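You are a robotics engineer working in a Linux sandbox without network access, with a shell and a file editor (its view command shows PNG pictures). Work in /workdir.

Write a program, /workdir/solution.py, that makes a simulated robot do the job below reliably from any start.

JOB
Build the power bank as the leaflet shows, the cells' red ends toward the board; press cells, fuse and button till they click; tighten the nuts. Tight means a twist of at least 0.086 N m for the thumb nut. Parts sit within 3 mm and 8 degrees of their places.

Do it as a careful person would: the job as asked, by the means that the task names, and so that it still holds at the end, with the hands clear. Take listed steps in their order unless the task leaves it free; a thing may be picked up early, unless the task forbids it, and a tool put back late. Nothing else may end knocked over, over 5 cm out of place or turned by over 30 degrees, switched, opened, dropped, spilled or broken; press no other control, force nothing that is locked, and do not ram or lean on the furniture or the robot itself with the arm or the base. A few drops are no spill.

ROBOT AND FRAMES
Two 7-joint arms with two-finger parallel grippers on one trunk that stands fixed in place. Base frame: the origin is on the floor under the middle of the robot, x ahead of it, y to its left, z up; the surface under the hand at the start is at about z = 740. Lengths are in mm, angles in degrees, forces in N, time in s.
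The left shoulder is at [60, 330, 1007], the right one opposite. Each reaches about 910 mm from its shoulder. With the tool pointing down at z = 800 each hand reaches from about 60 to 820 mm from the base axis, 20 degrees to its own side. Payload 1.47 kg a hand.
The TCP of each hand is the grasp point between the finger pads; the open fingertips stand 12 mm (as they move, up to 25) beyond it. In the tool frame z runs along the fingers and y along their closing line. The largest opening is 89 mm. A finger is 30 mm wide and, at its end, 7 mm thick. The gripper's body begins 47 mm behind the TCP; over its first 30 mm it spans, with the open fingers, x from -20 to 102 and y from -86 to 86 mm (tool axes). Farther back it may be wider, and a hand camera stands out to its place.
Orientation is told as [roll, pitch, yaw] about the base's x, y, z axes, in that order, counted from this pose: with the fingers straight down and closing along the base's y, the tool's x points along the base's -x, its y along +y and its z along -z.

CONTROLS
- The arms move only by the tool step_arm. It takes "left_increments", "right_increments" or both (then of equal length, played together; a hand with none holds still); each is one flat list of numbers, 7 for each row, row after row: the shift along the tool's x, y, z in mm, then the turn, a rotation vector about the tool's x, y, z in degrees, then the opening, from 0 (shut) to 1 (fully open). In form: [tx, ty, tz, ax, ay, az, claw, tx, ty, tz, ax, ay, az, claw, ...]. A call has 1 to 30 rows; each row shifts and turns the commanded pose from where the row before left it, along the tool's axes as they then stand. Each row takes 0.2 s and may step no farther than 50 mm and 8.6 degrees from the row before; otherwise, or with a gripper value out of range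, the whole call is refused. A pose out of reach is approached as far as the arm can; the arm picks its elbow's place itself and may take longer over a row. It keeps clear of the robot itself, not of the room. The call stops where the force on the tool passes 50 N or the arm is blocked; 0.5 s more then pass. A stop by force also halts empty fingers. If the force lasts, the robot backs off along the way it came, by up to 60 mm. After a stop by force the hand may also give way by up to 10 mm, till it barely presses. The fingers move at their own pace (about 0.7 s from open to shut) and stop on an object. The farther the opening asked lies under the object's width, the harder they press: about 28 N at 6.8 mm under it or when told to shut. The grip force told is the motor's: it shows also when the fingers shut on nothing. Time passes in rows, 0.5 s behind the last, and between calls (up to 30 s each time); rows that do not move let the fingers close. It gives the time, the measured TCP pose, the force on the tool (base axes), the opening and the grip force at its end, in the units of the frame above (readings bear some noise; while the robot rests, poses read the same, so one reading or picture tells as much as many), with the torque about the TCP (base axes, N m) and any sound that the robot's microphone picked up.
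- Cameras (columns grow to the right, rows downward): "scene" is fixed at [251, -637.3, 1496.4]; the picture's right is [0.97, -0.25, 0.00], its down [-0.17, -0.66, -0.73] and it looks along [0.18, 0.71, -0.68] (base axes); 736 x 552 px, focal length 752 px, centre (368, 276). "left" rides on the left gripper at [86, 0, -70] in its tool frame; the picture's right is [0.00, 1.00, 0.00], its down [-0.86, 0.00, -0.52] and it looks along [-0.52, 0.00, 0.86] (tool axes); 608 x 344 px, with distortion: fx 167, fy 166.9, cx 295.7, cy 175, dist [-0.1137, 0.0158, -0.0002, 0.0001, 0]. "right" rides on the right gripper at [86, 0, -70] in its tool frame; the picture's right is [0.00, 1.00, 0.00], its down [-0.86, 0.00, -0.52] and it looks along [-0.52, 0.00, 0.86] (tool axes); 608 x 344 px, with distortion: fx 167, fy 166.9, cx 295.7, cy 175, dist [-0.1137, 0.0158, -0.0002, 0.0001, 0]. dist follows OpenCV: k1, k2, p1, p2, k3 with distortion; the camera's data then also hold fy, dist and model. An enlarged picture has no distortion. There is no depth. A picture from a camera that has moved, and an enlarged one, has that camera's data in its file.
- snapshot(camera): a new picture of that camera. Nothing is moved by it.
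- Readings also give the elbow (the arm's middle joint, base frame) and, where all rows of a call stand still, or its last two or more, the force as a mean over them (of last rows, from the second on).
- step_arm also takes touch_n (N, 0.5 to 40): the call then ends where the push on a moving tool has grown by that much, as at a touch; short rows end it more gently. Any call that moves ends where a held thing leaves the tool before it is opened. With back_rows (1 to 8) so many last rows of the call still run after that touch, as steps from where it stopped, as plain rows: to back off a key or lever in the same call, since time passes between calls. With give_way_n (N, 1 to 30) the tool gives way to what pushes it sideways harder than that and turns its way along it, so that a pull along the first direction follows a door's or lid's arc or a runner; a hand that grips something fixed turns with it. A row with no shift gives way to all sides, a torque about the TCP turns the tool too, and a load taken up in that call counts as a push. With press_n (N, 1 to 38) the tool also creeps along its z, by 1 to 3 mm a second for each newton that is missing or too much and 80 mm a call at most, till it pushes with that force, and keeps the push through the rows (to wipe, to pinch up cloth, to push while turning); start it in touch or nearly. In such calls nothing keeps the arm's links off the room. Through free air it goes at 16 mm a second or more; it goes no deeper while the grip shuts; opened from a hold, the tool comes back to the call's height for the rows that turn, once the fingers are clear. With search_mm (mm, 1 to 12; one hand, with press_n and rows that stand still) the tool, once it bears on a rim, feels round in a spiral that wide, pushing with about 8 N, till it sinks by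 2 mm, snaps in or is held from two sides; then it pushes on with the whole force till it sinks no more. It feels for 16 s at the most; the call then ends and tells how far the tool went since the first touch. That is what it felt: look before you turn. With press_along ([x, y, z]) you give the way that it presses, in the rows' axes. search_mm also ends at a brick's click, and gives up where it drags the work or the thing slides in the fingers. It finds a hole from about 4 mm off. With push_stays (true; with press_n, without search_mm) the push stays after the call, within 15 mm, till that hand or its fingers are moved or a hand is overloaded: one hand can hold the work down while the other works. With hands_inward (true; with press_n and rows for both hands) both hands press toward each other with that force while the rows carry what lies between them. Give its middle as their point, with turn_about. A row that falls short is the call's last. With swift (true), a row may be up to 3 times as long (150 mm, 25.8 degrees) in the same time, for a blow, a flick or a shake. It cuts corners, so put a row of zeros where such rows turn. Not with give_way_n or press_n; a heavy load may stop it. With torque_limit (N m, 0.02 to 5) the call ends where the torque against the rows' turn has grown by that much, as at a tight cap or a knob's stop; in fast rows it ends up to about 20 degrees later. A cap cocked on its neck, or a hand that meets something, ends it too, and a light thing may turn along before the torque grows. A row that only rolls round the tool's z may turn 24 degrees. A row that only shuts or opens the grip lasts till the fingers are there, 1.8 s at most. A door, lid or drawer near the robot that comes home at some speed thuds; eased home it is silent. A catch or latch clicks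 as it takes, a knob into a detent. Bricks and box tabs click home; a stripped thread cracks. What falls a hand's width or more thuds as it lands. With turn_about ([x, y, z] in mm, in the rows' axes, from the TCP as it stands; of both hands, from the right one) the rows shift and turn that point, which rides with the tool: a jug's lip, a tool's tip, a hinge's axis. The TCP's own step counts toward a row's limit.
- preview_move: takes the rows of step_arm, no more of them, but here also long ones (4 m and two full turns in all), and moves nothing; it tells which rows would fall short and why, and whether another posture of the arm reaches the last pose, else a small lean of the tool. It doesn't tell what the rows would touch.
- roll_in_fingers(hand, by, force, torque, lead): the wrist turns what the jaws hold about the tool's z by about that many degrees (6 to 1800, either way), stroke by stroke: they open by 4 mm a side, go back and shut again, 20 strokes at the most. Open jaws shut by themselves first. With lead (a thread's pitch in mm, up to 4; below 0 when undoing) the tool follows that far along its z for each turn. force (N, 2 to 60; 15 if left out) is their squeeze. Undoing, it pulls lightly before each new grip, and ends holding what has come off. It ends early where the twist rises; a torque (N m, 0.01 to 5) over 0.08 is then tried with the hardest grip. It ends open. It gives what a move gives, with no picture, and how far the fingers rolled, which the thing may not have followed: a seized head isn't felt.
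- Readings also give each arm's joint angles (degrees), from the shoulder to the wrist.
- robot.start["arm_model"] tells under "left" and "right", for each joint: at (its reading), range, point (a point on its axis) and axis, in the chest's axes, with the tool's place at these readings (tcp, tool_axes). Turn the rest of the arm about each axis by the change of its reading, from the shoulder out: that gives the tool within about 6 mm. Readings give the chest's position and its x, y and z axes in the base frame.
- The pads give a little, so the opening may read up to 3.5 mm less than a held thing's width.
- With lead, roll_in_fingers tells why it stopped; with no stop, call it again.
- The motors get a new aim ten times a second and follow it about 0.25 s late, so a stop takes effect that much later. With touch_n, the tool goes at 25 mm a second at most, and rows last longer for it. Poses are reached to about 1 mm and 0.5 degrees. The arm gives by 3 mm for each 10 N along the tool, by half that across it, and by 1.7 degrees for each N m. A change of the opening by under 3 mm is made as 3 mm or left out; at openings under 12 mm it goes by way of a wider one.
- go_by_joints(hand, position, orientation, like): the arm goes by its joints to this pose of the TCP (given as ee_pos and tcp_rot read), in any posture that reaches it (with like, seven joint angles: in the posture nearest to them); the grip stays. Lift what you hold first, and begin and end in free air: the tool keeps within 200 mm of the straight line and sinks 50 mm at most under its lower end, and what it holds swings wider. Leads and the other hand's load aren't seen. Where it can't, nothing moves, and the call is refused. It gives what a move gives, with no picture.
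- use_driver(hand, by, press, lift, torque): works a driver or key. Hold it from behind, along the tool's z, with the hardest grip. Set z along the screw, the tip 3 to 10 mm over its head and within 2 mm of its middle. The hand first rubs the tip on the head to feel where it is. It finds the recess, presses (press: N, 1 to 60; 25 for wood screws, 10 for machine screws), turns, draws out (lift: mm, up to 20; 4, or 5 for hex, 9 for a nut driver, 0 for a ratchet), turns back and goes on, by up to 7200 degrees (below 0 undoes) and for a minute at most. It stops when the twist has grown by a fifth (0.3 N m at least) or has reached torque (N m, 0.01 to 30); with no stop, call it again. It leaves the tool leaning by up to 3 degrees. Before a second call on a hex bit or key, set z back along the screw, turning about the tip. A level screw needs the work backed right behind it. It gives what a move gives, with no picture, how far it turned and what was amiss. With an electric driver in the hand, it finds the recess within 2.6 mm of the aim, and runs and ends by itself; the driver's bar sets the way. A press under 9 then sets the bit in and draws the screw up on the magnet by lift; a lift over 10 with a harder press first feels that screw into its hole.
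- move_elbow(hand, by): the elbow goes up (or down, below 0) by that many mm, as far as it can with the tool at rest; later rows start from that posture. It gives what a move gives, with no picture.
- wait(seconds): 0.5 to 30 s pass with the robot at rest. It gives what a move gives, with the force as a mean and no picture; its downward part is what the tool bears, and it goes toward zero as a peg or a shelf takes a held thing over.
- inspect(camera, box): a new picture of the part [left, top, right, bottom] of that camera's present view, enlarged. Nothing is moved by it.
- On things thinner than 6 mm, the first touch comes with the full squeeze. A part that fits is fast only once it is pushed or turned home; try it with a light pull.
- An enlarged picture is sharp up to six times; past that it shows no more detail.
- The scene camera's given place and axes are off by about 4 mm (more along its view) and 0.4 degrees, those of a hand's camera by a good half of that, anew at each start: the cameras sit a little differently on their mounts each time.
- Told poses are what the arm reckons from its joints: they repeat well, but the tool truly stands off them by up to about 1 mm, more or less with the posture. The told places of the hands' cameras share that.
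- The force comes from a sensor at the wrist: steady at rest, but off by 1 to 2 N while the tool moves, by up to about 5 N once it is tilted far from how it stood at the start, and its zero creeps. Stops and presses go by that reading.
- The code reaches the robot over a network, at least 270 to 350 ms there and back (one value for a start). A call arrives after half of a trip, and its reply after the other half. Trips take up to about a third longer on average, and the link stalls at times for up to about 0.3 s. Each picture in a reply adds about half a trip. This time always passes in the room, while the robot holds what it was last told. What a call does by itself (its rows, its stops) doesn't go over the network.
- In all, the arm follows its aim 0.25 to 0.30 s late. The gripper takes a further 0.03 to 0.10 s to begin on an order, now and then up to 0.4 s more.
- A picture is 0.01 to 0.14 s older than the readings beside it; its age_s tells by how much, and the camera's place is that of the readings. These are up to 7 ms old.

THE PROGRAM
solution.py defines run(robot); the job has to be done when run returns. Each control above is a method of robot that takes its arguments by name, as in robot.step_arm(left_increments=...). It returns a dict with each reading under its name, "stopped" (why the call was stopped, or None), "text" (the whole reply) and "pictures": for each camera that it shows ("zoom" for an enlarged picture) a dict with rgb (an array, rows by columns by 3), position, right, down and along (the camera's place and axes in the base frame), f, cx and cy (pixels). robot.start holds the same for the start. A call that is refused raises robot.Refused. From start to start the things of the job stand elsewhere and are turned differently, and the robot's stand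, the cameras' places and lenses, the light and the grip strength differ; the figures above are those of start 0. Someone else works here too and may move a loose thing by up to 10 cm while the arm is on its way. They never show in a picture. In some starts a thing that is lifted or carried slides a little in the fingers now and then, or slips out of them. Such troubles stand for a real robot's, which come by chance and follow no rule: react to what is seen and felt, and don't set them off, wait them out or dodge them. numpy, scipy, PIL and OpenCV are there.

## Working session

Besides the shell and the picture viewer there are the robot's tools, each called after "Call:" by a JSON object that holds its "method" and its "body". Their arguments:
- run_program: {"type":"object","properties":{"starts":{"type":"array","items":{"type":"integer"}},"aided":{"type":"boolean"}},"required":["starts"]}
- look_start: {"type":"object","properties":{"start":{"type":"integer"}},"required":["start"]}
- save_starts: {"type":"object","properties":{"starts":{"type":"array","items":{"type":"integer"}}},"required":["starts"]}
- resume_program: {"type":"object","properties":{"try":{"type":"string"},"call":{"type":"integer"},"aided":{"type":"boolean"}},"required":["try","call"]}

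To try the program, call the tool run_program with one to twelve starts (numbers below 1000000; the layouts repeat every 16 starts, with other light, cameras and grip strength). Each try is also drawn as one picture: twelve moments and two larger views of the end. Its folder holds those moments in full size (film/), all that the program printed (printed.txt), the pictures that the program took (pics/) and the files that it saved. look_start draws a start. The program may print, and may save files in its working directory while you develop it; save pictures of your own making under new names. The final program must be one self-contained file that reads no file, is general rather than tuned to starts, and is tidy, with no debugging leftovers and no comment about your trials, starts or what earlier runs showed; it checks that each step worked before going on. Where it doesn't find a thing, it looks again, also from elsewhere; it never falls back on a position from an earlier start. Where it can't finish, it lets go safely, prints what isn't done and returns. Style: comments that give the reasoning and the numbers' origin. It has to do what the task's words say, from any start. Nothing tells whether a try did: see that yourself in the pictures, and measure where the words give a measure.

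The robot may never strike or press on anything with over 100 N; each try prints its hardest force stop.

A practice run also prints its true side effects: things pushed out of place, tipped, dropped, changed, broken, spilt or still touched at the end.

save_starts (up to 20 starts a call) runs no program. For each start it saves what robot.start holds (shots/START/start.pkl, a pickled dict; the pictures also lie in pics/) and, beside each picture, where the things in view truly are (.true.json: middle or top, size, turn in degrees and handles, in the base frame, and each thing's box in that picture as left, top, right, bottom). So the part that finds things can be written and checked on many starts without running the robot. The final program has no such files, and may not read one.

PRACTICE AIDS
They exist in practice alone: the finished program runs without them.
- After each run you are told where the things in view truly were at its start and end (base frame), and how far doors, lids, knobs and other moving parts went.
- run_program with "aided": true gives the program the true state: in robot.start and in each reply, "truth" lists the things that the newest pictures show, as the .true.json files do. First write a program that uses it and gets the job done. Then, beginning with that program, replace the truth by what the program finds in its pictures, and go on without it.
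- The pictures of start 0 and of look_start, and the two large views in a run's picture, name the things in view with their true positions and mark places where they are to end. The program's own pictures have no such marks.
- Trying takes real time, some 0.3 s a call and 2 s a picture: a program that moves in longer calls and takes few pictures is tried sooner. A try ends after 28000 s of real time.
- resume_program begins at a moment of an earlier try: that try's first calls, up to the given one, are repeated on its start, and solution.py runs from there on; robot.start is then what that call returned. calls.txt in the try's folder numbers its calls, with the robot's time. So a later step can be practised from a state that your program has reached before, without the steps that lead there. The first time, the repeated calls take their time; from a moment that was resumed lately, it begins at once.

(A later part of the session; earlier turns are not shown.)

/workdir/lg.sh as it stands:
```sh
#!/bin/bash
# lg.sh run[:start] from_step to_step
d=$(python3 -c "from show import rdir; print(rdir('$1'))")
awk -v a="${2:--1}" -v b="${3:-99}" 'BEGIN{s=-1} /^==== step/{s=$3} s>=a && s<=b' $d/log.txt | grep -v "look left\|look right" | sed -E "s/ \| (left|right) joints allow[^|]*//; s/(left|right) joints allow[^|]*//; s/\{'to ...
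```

View /workdir/pics/m.png

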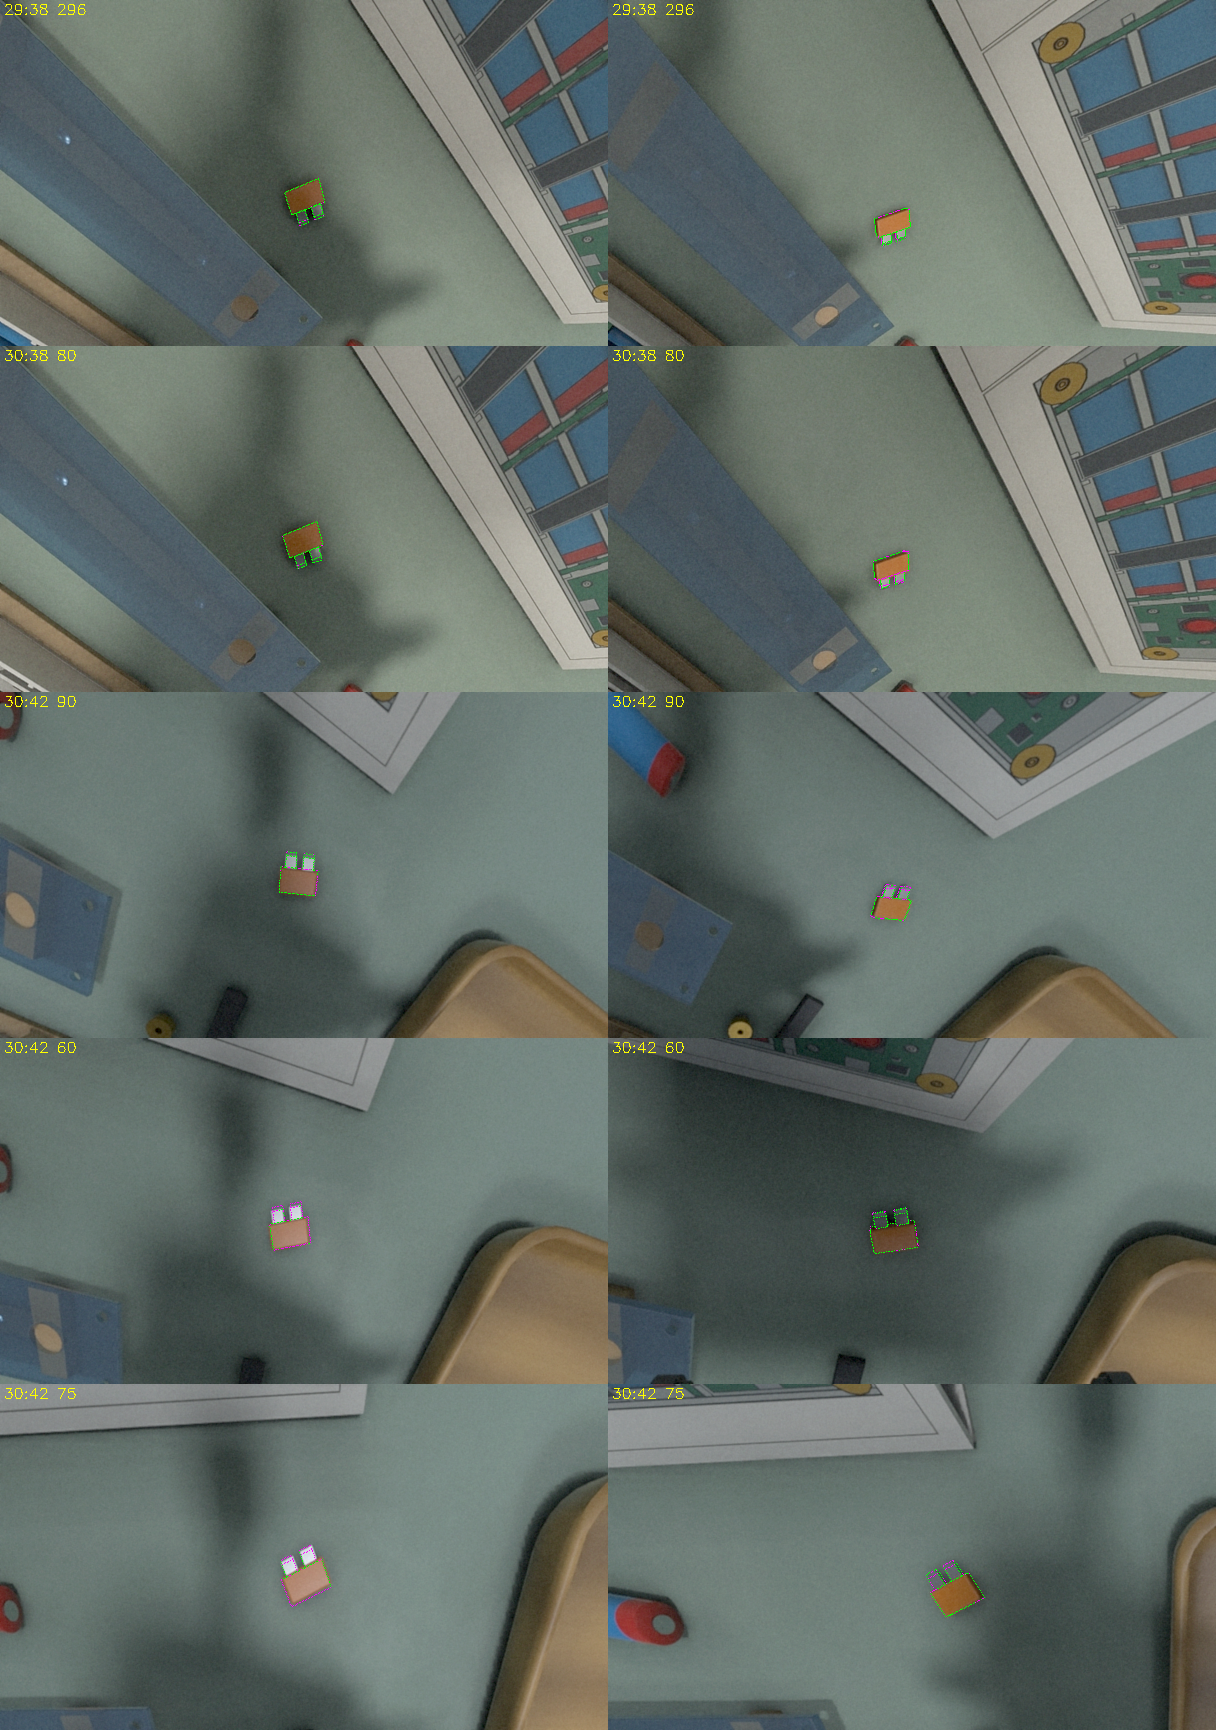

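```bash
cd /workdir; for s in 27 28 29 31 32 33 34 36 37 39; do echo "== $s"; W=210 ./lg.sh 30:$s 1 1 | sed -n '/@ sight/,$p' | grep -v "pic \|TRUTH.*case\|EXPECT" | sed -E "s/'press_along': \[[^]]*\]//; s/'name': //; s/'middle': //" | head -24 | cut -c1-200; done 2>&1 | head -230
```

```text
== 27
== 28
  @ sight [408.94 -67.99 754.81   0.01  -0.17 -89.61] 0.75 [0.08 0.02 0.13] [d027]
#110 t255.7 r 1  [414.9 -67.8 833.5] [0.4 0.2 -179.7] F [0.7 0.2 0.3] w 18.6 J3 19 J7 39 
#111 t260.0 r 20 T3 [416.0 -68.3 799.7] [0.4 0.2 -179.7] F [0.5 0.1 0.9] w 18.6 J3 18 J7 41 | stopped in row 16 (right hand): TOUCH
  @ lowered 5.92 [ 1.12  0.19 -5.92] 
VARIANT 9 1
  TRUTH touch {'circuit board' 'centre': [409.0 -69.0 764.0] 'yaw': -90.0 'tilt': 4 'foot_top_z': [753.0 776.0]}
  TRUTH touch {'orange fuse' 'centre': [427.0 -68.0 773.0] 'yaw': -90.0 'tilt': 1 'foot_top_z': [764.0 781.0]}
#113 t262.5 r 5  [421.9 -71.4 800.3] [-4.4 -8.5 -179.5] F [-1.3 0.0 1.7] w 18.6 J3 20 J7 28 
  TRUTH leant {'circuit board' 'centre': [409.0 -69.0 765.0] 'yaw': -90.0 'tilt': 9 'foot_top_z': [751.0 780.0]}
  TRUTH leant {'orange fuse' 'centre': [429.0 -69.0 772.0] 'yaw': -90.0 'tilt': 11 'foot_top_z': [762.0 782.0]}
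#115 t264.6 r 2 {'press_n': 14  'give_way_n': 1.5} [422.0 -71.3 799.7] [-4.5 -8.0 -179.7] F [-4.4 -3.9 15.0] w 18.6 J3 20 J7 29 
  TRUTH F14 {'circuit board' 'centre': [410.0 -69.0 766.0] 'yaw': -90.0 'tilt': 12 'foot_top_z': [750.0 782.0]}
  TRUTH F14 {'orange fuse' 'centre': [429.0 -69.0 771.0] 'yaw': -90.0 'tilt': 10 'foot_top_z': [762.0 781.0]}
#117 t266.5 r 2 {'press_n': 22  'give_way_n': 1.5} [421.6 -71.6 799.5] [-4.9 -7.3 -179.6] F [0.6 -1.3 17.6] w 18.6 J3 20 J7 28 
  TRUTH F22 {'circuit board' 'centre': [410.0 -69.0 766.0] 'yaw': -90.0 'tilt': 12 'foot_top_z': [750.0 782.0]}
  TRUTH F22 {'orange fuse' 'centre': [429.0 -69.0 771.0] 'yaw': -90.0 'tilt': 10 'foot_top_z': [761.0 781.0]}
#119 t268.6 r 2 {'press_n': 30  'give_way_n': 1.5} [421.2 -72.1 797.3] [-5.0 -6.8 -179.8] F [0.8 -4.1 26.2] w 19.4 J3 20 J7 29 
  TRUTH F30 {'circuit board' 'centre': [410.0 -69.0 766.0] 'yaw': -90.0 'tilt': 12 'foot_top_z': [750.0 782.0]}
  TRUTH F30 {'orange fuse' 'centre': [429.0 -69.0 771.0] 'yaw': -91.0 'tilt': 13 'foot_top_z': [760.0 781.0]}
#121 t270.5 r 2 {'press_n': 36  'give_way_n': 1.5} [417.0 -72.3 788.4] [-4.6 -7.2 -179.5] F [4.4 -0.4 17.7] w 18.6 J3 20 J7 29 
  TRUTH F36 {'circuit board' 'centre': [409.0 -71.0 766.0] 'yaw': -91.0 'tilt': 12 'foot_top_z': [750.0 782.0]}
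  TRUTH F36 {'orange fuse' 'centre': [427.0 -71.0 772.0] 'yaw': -90.0 'tilt': 11 'foot_top_z': [762.0 782.0]}
#123 t272.5 r 2 {'press_n': 2 } [414.1 -73.9 789.6] [-4.5 -8.0 -179.4] F [3.2 1.7 4.7] w 18.6 J3 20 J7 28 
#124 t274.4 r 1  [414.2 -74.0 789.7] [-4.6 -8.0 -179.4] F [0.4 -0.1 0.5] w 23.6 J3 20 J7 28 
== 29
  @ sight [ 557.06 -117.67  754.95    0.05    0.04  -90.12] 0.71 [0.08 0.02 0.13] [d027]
#126 t285.2 r 1  [563.5 -118.9 833.5] [0.0 0.0 179.9] F [-0.7 0.0 -0.7] w 18.8 J3 -64 J7 -6 
#127 t289.3 r 20 T3 [564.0 -117.8 801.7] [0.0 0.0 179.9] F [-0.4 0.4 0.2] w 18.8 J3 -60 J7 -8 | stopped in row 16 (right hand): TOUCH
  @ lowered 7.0 [ 0.64 -0.14 -7.  ] 
VARIANT 10 2
  TRUTH touch {'circuit board' 'centre': [557.0 -118.0 764.0] 'yaw': -90.0 'tilt': 0 'foot_top_z': [754.0 774.0]}
  TRUTH touch {'orange fuse' 'centre': [573.0 -118.0 773.0] 'yaw': -90.0 'tilt': 0 'foot_top_z': [764.0 782.0]}
#129 t291.5 r 4  [566.2 -119.4 801.3] [0.0 0.1 179.9] F [0.1 0.2 1.3] w 18.8 J3 -60 J7 -8 
  TRUTH leant {'circuit board' 'centre': [559.0 -120.0 766.0] 'yaw': -91.0 'tilt': 10 'foot_top_z': [751.0 780.0]}
  TRUTH leant {'orange fuse' 'centre': [576.0 -119.0 772.0] 'yaw': -90.0 'tilt': 0 'foot_top_z': [764.0 781.0]}
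#131 t293.2 r 2 {'press_n': 14 } [567.8 -119.8 800.6] [-0.4 0.1 179.8] F [-2.5 -1.1 11.7] w 18.8 J3 -59 J7 -8 
  TRUTH F14 {'circuit board' 'centre': [560.0 -120.0 766.0] 'yaw': -91.0 'tilt': 12 'foot_top_z': [750.0 782.0]}
  TRUTH F14 {'orange fuse' 'centre': [577.0 -119.0 772.0] 'yaw': -90.0 'tilt': 3 'foot_top_z': [763.0 781.0]}
#133 t295.0 r 2 {'press_n': 22 } [568.2 -120.0 800.1] [-0.6 0.5 179.9] F [-4.1 -1.3 20.2] w 18.8 J3 -59 J7 -8 
  TRUTH F22 {'circuit board' 'centre': [560.0 -120.0 766.0] 'yaw': -91.0 'tilt': 12 'foot_top_z': [750.0 781.0]}
  TRUTH F22 {'orange fuse' 'centre': [577.0 -120.0 772.0] 'yaw': -90.0 'tilt': 4 'foot_top_z': [763.0 781.0]}
#135 t296.7 r 2 {'press_n': 30 } [567.9 -120.8 793.9] [0.1 0.5 179.8] F [-3.2 -1.2 20.0] w 18.8 J3 -59 J7 -8 
  TRUTH F30 {'circuit board' 'centre': [560.0 -120.0 766.0] 'yaw': -91.0 'tilt': 12 'foot_top_z': [750.0 782.0]}
  TRUTH F30 {'orange fuse' 'centre': [577.0 -121.0 770.0] 'yaw': -90.0 'tilt': 6 'foot_top_z': [761.0 779.0]}
#137 t298.5 r 2 {'press_n': 36 } [568.3 -120.7 793.6] [0.5 0.8 179.8] F [-7.9 -1.2 35.0] w 18.8 J3 -59 J7 -8 
  TRUTH F36 {'circuit board' 'centre': [561.0 -120.0 766.0] 'yaw': -90.0 'tilt': 12 'foot_top_z': [750.0 782.0]}
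  TRUTH F36 {'orange fuse' 'centre': [578.0 -121.0 770.0] 'yaw': -90.0 'tilt': 6 'foot_top_z': [760.0 779.0]}
#139 t300.2 r 2 {'press_n': 2 } [567.8 -120.8 794.0] [0.1 0.1 179.9] F [1.0 -0.5 7.6] w 18.8 J3 -58 J7 -8 
#140 t301.9 r 1  [567.4 -120.9 794.0] [0.1 0.0 179.8] F [-0.3 0.5 -0.4] w 24.1 J3 -58 J7 -8 
== 31
== 32
  @ sight [408.29 -17.93 755.    -0.01  -0.08 -90.17] 0.72 [0.08 0.02 0.13] [d014]
#80 t184.3 r 1  [414.8 -18.5 834.2] [-0.1 0.2 179.8] F [0.1 0.2 0.1] w 18.7 J3 23 J7 47 
#81 t188.2 r 20 T3 [413.9 -18.2 800.0] [-0.1 0.3 179.9] F [0.3 -0.2 0.5] w 18.7 J3 22 J7 49 | stopped in row 15 (right hand): TOUCH
  @ lowered 6.29 [-0.62 -0.27 -6.29] 
VARIANT 2 2
  TRUTH touch {'circuit board' 'centre': [409.0 -19.0 764.0] 'yaw': -90.0 'tilt': 0 'foot_top_z': [754.0 774.0]}
  TRUTH touch {'orange fuse' 'centre': [425.0 -18.0 773.0] 'yaw': -90.0 'tilt': 0 'foot_top_z': [764.0 782.0]}
#83 t190.5 r 4  [416.8 -19.7 799.5] [-0.1 0.2 179.9] F [-1.8 0.6 2.2] w 18.7 J3 22 J7 48 
  TRUTH leant {'circuit board' 'centre': [411.0 -20.0 766.0] 'yaw': -91.0 'tilt': 13 'foot_top_z': [750.0 783.0]}
  TRUTH leant {'orange fuse' 'centre': [428.0 -20.0 772.0] 'yaw': -90.0 'tilt': 1 'foot_top_z': [763.0 781.0]}
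#85 t192.3 r 2 {'press_n': 14 } [417.2 -19.8 796.8] [0.1 0.1 179.9] F [-3.3 -1.7 10.4] w 18.7 J3 21 J7 49 
  TRUTH F14 {'circuit board' 'centre': [411.0 -20.0 766.0] 'yaw': -91.0 'tilt': 14 'foot_top_z': [750.0 783.0]}
  TRUTH F14 {'orange fuse' 'centre': [428.0 -20.0 770.0] 'yaw': -90.0 'tilt': 1 'foot_top_z': [761.0 778.0]}
#87 t194.2 r 2 {'press_n': 22 } [418.0 -19.8 791.5] [-0.1 0.4 179.8] F [-1.9 -1.6 12.2] w 18.7 J3 21 J7 49 | heard: snap
  TRUTH F22 {'circuit board' 'centre': [411.0 -19.0 766.0] 'yaw': -91.0 'tilt': 12 'foot_top_z': [750.0 782.0]}
  TRUTH F22 {'orange fuse' 'centre': [428.0 -20.0 765.0] 'yaw': -90.0 'tilt': 9 'foot_top_z': [756.0 774.0]}
#89 t196.0 r 2 {'press_n': 2 } [417.6 -20.6 792.1] [0.0 0.2 179.8] F [1.0 0.7 2.6] w 18.7 J3 21 J7 49 
#90 t197.3 r 1  [416.9 -20.1 791.6] [0.0 0.2 179.9] F [0.7 2.4 1.5] w 23.5 J3 21 J7 49 
#91 t198.7 r 2  [416.4 -20.8 823.1] [0.0 0.2 179.8] F [0.3 0.1 -0.1] w 24.0 J3 22 J7 47 
#92 t199.9 r 2  [424.1 -19.9 839.6] [0.1 0.1 179.9] F [0.4 0.0 -0.3] w 88.8 J3 22 J7 46 
  @ sight [407.18 -19.18 755.15  -0.08  -0.04 -89.65] 0.73 [0.09 0.02 0.12] [d019]
  @ check [-0.75 -0.45  0.26 -0.03 -0.23 -1.57] 0.89 0.72 [d020]
== 33
  @ sight [ 556.79 -168.89  754.25   -0.01   -0.09  -89.97] 0.73 [0.08 0.02 0.13] [d017]
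#91 t226.5 r 1  [562.6 -169.8 835.8] [-0.2 0.0 180.0] F [0.6 0.1 0.2] w 18.9 J3 10 J7 21 
#92 t230.8 r 20 T3 [563.7 -169.9 801.2] [-0.1 0.2 180.0] F [0.1 -0.1 1.1] w 18.9 J3 9 J7 22 | stopped in row 17 (right hand): TOUCH
  @ lowered 5.36 [ 1.34 -0.17 -5.36] 
VARIANT 0 0
  TRUTH touch {'circuit board' 'centre': [559.0 -169.0 766.0] 'yaw': -91.0 'tilt': 11 'foot_top_z': [750.0 782.0]}
  TRUTH touch {'orange fuse' 'centre': [576.0 -170.0 771.0] 'yaw': -90.0 'tilt': 1 'foot_top_z': [762.0 780.0]}
#94 t233.2 r 5  [569.8 -173.6 802.1] [-4.3 -8.9 -179.5] F [0.3 -0.3 2.9] w 18.9 J3 11 J7 14 
  TRUTH leant {'circuit board' 'centre': [559.0 -170.0 766.0] 'yaw': -91.0 'tilt': 12 'foot_top_z': [750.0 782.0]}
  TRUTH leant {'orange fuse' 'centre': [577.0 -171.0 771.0] 'yaw': -91.0 'tilt': 9 'foot_top_z': [761.0 781.0]}
#96 t234.9 r 2 {'press_n': 14 } [570.2 -173.1 799.4] [-4.3 -8.7 -179.6] F [-0.9 -1.2 10.1] w 18.9 J3 11 J7 14 
  TRUTH F14 {'circuit board' 'centre': [560.0 -170.0 766.0] 'yaw': -91.0 'tilt': 12 'foot_top_z': [750.0 782.0]}
  TRUTH F14 {'orange fuse' 'centre': [577.0 -171.0 768.0] 'yaw': -91.0 'tilt': 9 'foot_top_z': [759.0 778.0]}
#98 t236.6 r 2 {'press_n': 22 } [569.3 -173.0 795.2] [-4.4 -8.3 -179.6] F [1.2 -0.9 13.0] w 18.9 J3 11 J7 14 | heard: snap
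  TRUTH F22 {'circuit board' 'centre': [560.0 -170.0 766.0] 'yaw': -91.0 'tilt': 12 'foot_top_z': [750.0 782.0]}
  TRUTH F22 {'orange fuse' 'centre': [577.0 -171.0 765.0] 'yaw': -91.0 'tilt': 10 'foot_top_z': [755.0 774.0]}
#100 t238.3 r 2 {'press_n': 2 } [568.9 -173.2 795.5] [-4.4 -8.7 -179.5] F [2.4 0.4 4.1] w 18.9 J3 11 J7 14 
#101 t240.1 r 1  [569.0 -173.3 795.7] [-4.4 -8.7 -179.6] F [-0.1 0.2 0.3] w 24.0 J3 11 J7 14 
#102 t241.3 r 2  [567.3 -173.0 824.8] [-4.1 -8.8 -179.6] F [0.3 0.0 0.5] w 24.0 J3 12 J7 15 
#103 t242.8 r 3  [574.1 -169.0 838.4] [0.0 -0.1 -179.6] F [-0.2 -0.1 -0.1] w 88.8 J3 10 J7 20 
  @ sight [ 557.53 -169.93  754.33   -0.1    -0.05  -90.12] 0.71 [0.1  0.02 0.13] [d022]
  @ check [-0.2  -0.16  0.41  0.04 -0.08  0.17] 0.92 0.68 [d023]
== 34
  @ sight [507.78 -69.54 755.18   0.06  -0.15 -89.98] 0.68 [0.08 0.02 0.12] [d017]
#95 t225.0 r 1  [513.8 -70.7 833.5] [0.2 -0.1 179.9] F [0.6 0.2 0.0] w 18.8 J3 16 J7 35 
#96 t229.3 r 20 T3 [514.8 -70.3 799.7] [0.2 -0.1 179.9] F [1.0 0.1 0.8] w 18.8 J3 15 J7 36 | stopped in row 18 (right hand): TOUCH
  @ lowered 4.65 [ 1.07 -0.54 -4.65] 
VARIANT 6 2
  TRUTH touch {'circuit board' 'centre': [509.0 -70.0 766.0] 'yaw': -91.0 'tilt': 11 'foot_top_z': [750.0 781.0]}
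  TRUTH touch {'orange fuse' 'centre': [526.0 -71.0 771.0] 'yaw': -90.0 'tilt': 0 'foot_top_z': [763.0 780.0]}
#98 t231.5 r 4  [515.9 -71.4 799.8] [0.0 -0.5 -180.0] F [-0.4 0.1 2.7] w 18.8 J3 15 J7 36 
  TRUTH leant {'circuit board' 'centre': [510.0 -71.0 766.0] 'yaw': -91.0 'tilt': 12 'foot_top_z': [750.0 782.0]}
  TRUTH leant {'orange fuse' 'centre': [527.0 -72.0 771.0] 'yaw': -90.0 'tilt': 0 'foot_top_z': [762.0 780.0]}
#100 t233.3 r 2 {'press_n': 14 } [516.7 -71.4 797.6] [-0.1 -0.2 -179.9] F [-2.9 -1.0 10.4] w 18.8 J3 15 J7 36 
  TRUTH F14 {'circuit board' 'centre': [511.0 -71.0 766.0] 'yaw': -91.0 'tilt': 12 'foot_top_z': [750.0 782.0]}
  TRUTH F14 {'orange fuse' 'centre': [527.0 -71.0 769.0] 'yaw': -90.0 'tilt': 0 'foot_top_z': [761.0 778.0]}
#102 t235.1 r 2 {'press_n': 22 } [517.4 -71.1 792.9] [-0.1 0.1 180.0] F [-2.0 -0.5 12.9] w 18.8 J3 15 J7 36 | heard: snap
  TRUTH F22 {'circuit board' 'centre': [511.0 -71.0 766.0] 'yaw': -90.0 'tilt': 12 'foot_top_z': [750.0 781.0]}
  TRUTH F22 {'orange fuse' 'centre': [528.0 -71.0 765.0] 'yaw': -90.0 'tilt': 7 'foot_top_z': [756.0 774.0]}
#104 t236.9 r 2 {'press_n': 2 } [516.6 -71.7 793.1] [-0.2 -0.2 -179.9] F [1.9 0.9 2.1] w 18.8 J3 15 J7 36 
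#105 t238.6 r 1  [515.8 -72.8 790.9] [-0.1 -0.3 -180.0] F [-0.5 -0.2 -0.5] w 24.0 J3 15 J7 36 
#106 t239.9 r 2  [515.9 -72.1 825.6] [-0.2 -0.2 -179.9] F [0.6 0.2 -0.1] w 24.0 J3 16 J7 35 
#107 t241.2 r 2  [524.9 -70.0 839.5] [0.0 0.1 -179.9] F [0.7 0.4 -0.2] w 88.8 J3 16 J7 34 
  @ sight [508.88 -70.34 755.23   0.14  -0.07 -90.17] 0.71 [0.09 0.02 0.12] [d022]
  @ check [-0.63 -0.65  0.42  0.   -0.23 -1.91] 0.89 0.74 [d023]
== 36
  @ sight [ 409.45 -120.05  755.56    0.1    -0.06  -90.34] 0.72 [0.08 0.02 0.13] [d014]
#86 t212.4 l 1  [414.8 -121.8 833.4] [-0.2 -0.1 179.5] F [0.1 -0.4 0.2] w 18.8 J3 21 J7 60 
#87 t216.6 l 20 T3 [415.6 -121.7 800.0] [0.2 0.4 179.4] F [0.5 -0.6 0.8] w 18.8 J3 20 J7 61 | stopped in row 16 (left hand): TOUCH
  @ lowered 6.24 [ 0.74  0.6  -6.24] 
VARIANT 3 3
  TRUTH touch {'circuit board' 'centre': [410.0 -120.0 766.0] 'yaw': -91.0 'tilt': 11 'foot_top_z': [750.0 781.0]}
  TRUTH touch {'orange fuse' 'centre': [426.0 -121.0 771.0] 'yaw': -90.0 'tilt': 1 'foot_top_z': [763.0 780.0]}
#89 t218.4 l 2 {'press_n': 14  'give_way_n': 1.5} [415.3 -121.7 798.3] [0.2 0.6 179.5] F [-0.9 1.5 11.3] w 18.8 J3 20 J7 61 
  TRUTH F14 {'circuit board' 'centre': [410.0 -120.0 766.0] 'yaw': -91.0 'tilt': 13 'foot_top_z': [750.0 782.0]}
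  TRUTH F14 {'orange fuse' 'centre': [427.0 -122.0 770.0] 'yaw': -90.0 'tilt': 1 'foot_top_z': [761.0 779.0]}
#91 t220.2 l 2 {'press_n': 22  'give_way_n': 1.5} [415.7 -122.1 796.6] [0.4 1.0 179.5] F [-1.6 1.5 18.4] w 18.8 J3 20 J7 62 
  TRUTH F22 {'circuit board' 'centre': [411.0 -121.0 766.0] 'yaw': -91.0 'tilt': 12 'foot_top_z': [750.0 782.0]}
  TRUTH F22 {'orange fuse' 'centre': [427.0 -122.0 768.0] 'yaw': -90.0 'tilt': 0 'foot_top_z': [759.0 777.0]}
#93 t222.0 l 2 {'press_n': 30  'give_way_n': 1.5} [416.3 -122.2 792.2] [0.8 1.4 179.4] F [1.0 -0.9 20.4] w 19.1 J3 19 J7 62 | heard: s
  TRUTH F30 {'circuit board' 'centre': [410.0 -121.0 765.0] 'yaw': -91.0 'tilt': 11 'foot_top_z': [750.0 781.0]}
  TRUTH F30 {'orange fuse' 'centre': [427.0 -122.0 765.0] 'yaw': -91.0 'tilt': 6 'foot_top_z': [755.0 774.0]}
#95 t223.9 l 2 {'press_n': 2 } [415.0 -120.4 792.7] [0.5 0.8 179.5] F [3.0 -2.9 5.6] w 19.1 J3 19 J7 62 
#96 t225.6 l 1  [414.9 -120.4 792.8] [0.5 0.8 179.5] F [0.1 -0.4 -0.1] w 25.1 J3 19 J7 62 
#97 t226.9 l 2  [412.8 -117.3 818.4] [0.0 0.2 179.5] F [0.1 -0.4 -0.4] w 25.1 J3 20 J7 60 
#98 t228.0 l 1  [412.6 -117.5 825.1] [0.0 0.2 179.5] F [0.2 -0.5 -0.2] w 25.1 J3 20 J7 60 
#99 t229.3 l 2  [424.8 -121.3 839.8] [0.2 -0.2 179.5] F [0.0 -0.5 0.1] w 88.8 J3 21 J7 59 
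  @ sight [ 408.08 -119.01  755.45    0.01    0.06  -90.58] 0.72 [0.09 0.02 0.12] [d019]
  @ check [ 0.02 -0.41  0.1  -0.01  0.26 -0.22] 0.9 0.71 [d020]
== 37
  @ sight [409.65 -17.44 755.1    0.12   0.05 -89.64] 0.75 [0.09 0.02 0.13] [d014]
#82 t205.7 l 1  [416.0 -17.9 835.6] [-0.2 -0.3 -179.4] F [-0.1 0.0 -0.2] w 18.7 J3 23 J7 51 
#83 t209.9 l 20 T3 [417.0 -18.5 801.2] [-0.2 -0.3 -179.4] F [-0.1 -0.3 0.7] w 18.7 J3 21 J7 53 | stopped in row 16 (left hand): TOUCH
  @ lowered 6.54 [ 0.93  0.67 -6.54] 
VARIANT 4 0
  TRUTH touch {'circuit board' 'centre': [410.0 -20.0 766.0] 'yaw': -90.0 'tilt': 12 'foot_top_z': [750.0 782.0]}
  TRUTH touch {'orange fuse' 'centre': [427.0 -20.0 772.0] 'yaw': -89.0 'tilt': 1 'foot_top_z': [763.0 781.0]}
#85 t212.3 l 5  [423.0 -21.5 802.0] [-4.4 -9.4 -179.7] F [-2.5 0.1 2.8] w 18.7 J3 22 J7 49 
  TRUTH leant {'circuit board' 'centre': [410.0 -20.0 766.0] 'yaw': -90.0 'tilt': 12 'foot_top_z': [750.0 782.0]}
  TRUTH leant {'orange fuse' 'centre': [428.0 -20.0 771.0] 'yaw': -90.0 'tilt': 9 'foot_top_z': [762.0 781.0]}
#87 t214.2 l 2 {'press_n': 14 } [422.3 -21.9 799.6] [-4.2 -9.1 -179.7] F [-3.0 0.8 9.8] w 18.7 J3 22 J7 49 
  TRUTH F14 {'circuit board' 'centre': [410.0 -20.0 766.0] 'yaw': -91.0 'tilt': 12 'foot_top_z': [750.0 782.0]}
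  TRUTH F14 {'orange fuse' 'centre': [428.0 -21.0 769.0] 'yaw': -90.0 'tilt': 9 'foot_top_z': [759.0 779.0]}
#89 t216.2 l 2 {'press_n': 22 } [421.7 -22.1 795.7] [-3.8 -8.9 -179.8] F [-3.0 0.9 15.4] w 18.7 J3 22 J7 49 | heard: snap
  TRUTH F22 {'circuit board' 'centre': [410.0 -20.0 766.0] 'yaw': -91.0 'tilt': 12 'foot_top_z': [750.0 782.0]}
  TRUTH F22 {'orange fuse' 'centre': [427.0 -21.0 765.0] 'yaw': -90.0 'tilt': 9 'foot_top_z': [756.0 775.0]}
#91 t218.0 l 2 {'press_n': 2 } [421.7 -22.0 795.9] [-4.2 -9.3 -179.5] F [-2.3 -0.5 4.8] w 18.7 J3 22 J7 49 
#92 t219.8 l 1  [421.8 -21.0 796.1] [-4.2 -9.4 -179.4] F [-0.6 2.2 1.1] w 23.7 J3 22 J7 49 
#93 t221.1 l 2  [421.8 -20.2 824.1] [-4.2 -9.3 -179.5] F [-0.2 0.3 0.2] w 23.9 J3 22 J7 48 
#94 t222.7 l 3  [425.8 -18.2 839.8] [0.0 -0.1 -179.5] F [-0.2 -0.1 0.0] w 88.9 J3 22 J7 50 
  @ sight [409.77 -18.45 755.36   0.15   0.19 -90.16] 0.76 [0.1  0.02 0.12] [d019]
  @ check [ 0.15 -0.58  0.13  0.02 -0.02 -0.34] 0.93 0.72 [d020]
== 39
  @ sight [558.37 -70.02 755.38   0.07  -0.06 -90.13] 0.69 [0.08 0.02 0.13] [d014]
#106 t246.5 l 1  [564.6 -70.6 832.6] [0.1 0.1 179.9] F [0.4 -0.4 0.5] w 18.7 J3 -50 J7 17 
#107 t250.8 l 20 T3 [565.0 -70.9 800.1] [0.1 0.1 179.9] F [0.7 -0.7 1.4] w 18.7 J3 -48 J7 16 | stopped in row 17 (left hand): TOUCH
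  @ lowered 5.87 [ 0.68  0.01 -5.87] 
VARIANT 1 1
  TRUTH touch {'circuit board' 'centre': [560.0 -70.0 766.0] 'yaw': -91.0 'tilt': 12 'foot_top_z': [750.0 782.0]}
  TRUTH touch {'orange fuse' 'centre': [576.0 -71.0 771.0] 'yaw': -91.0 'tilt': 1 'foot_top_z': [763.0 780.0]}
#109 t253.3 l 5  [571.2 -74.6 801.1] [-4.6 -9.1 -179.8] F [0.0 -0.9 2.9] w 18.7 J3 -44 J7 22 
  TRUTH leant {'circuit board' 'centre': [560.0 -70.0 766.0] 'yaw': -91.0 'tilt': 12 'foot_top_z': [750.0 782.0]}
  TRUTH leant {'orange fuse' 'centre': [578.0 -72.0 771.0] 'yaw': -91.0 'tilt': 9 'foot_top_z': [761.0 781.0]}
#111 t255.2 l 2 {'press_n': 14  'give_way_n': 1.5} [570.5 -74.3 798.9] [-4.3 -8.7 -179.8] F [0.2 -1.0 8.4] w 18.7 J3 -44 J7 22 
  TRUTH F14 {'circuit board' 'centre': [560.0 -70.0 766.0] 'yaw': -91.0 'tilt': 12 'foot_top_z': [750.0 782.0]}
  TRUTH F14 {'orange fuse' 'centre': [577.0 -72.0 769.0] 'yaw': -91.0 'tilt': 9 'foot_top_z': [759.0 779.0]}
#113 t257.1 l 2 {'press_n': 22  'give_way_n': 1.5} [569.8 -73.9 795.4] [-3.9 -8.4 -179.9] F [0.6 -0.3 13.7] w 18.7 J3 -44 J7 21 | hea
  TRUTH F22 {'circuit board' 'centre': [560.0 -70.0 766.0] 'yaw': -91.0 'tilt': 12 'foot_top_z': [750.0 781.0]}
  TRUTH F22 {'orange fuse' 'centre': [577.0 -72.0 766.0] 'yaw': -91.0 'tilt': 9 'foot_top_z': [756.0 775.0]}
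#115 t259.0 l 2 {'press_n': 2 } [569.6 -73.8 795.6] [-4.3 -8.9 -179.8] F [1.6 -0.9 4.8] w 18.7 J3 -44 J7 22 
#116 t260.8 l 1  [569.8 -72.7 795.9] [-4.3 -8.9 -179.7] F [-0.3 2.4 1.7] w 23.8 J3 -44 J7 22 
#117 t262.1 l 2  [568.3 -73.4 822.9] [-4.6 -9.2 -179.8] F [0.4 -0.3 0.2] w 24.2 J3 -44 J7 22 
#118 t263.6 l 3  [576.1 -70.1 840.4] [0.2 0.5 -179.8] F [0.4 0.0 0.5] w 88.9 J3 -47 J7 18 
  @ sight [558.13 -70.68 755.45   0.01   0.02 -90.1 ] 0.77 [0.09 0.02 0.12] [d019]
  @ check [ 0.08 -0.78  0.37  0.03 -0.06 -0.13] 0.91 0.75 [d020]
```

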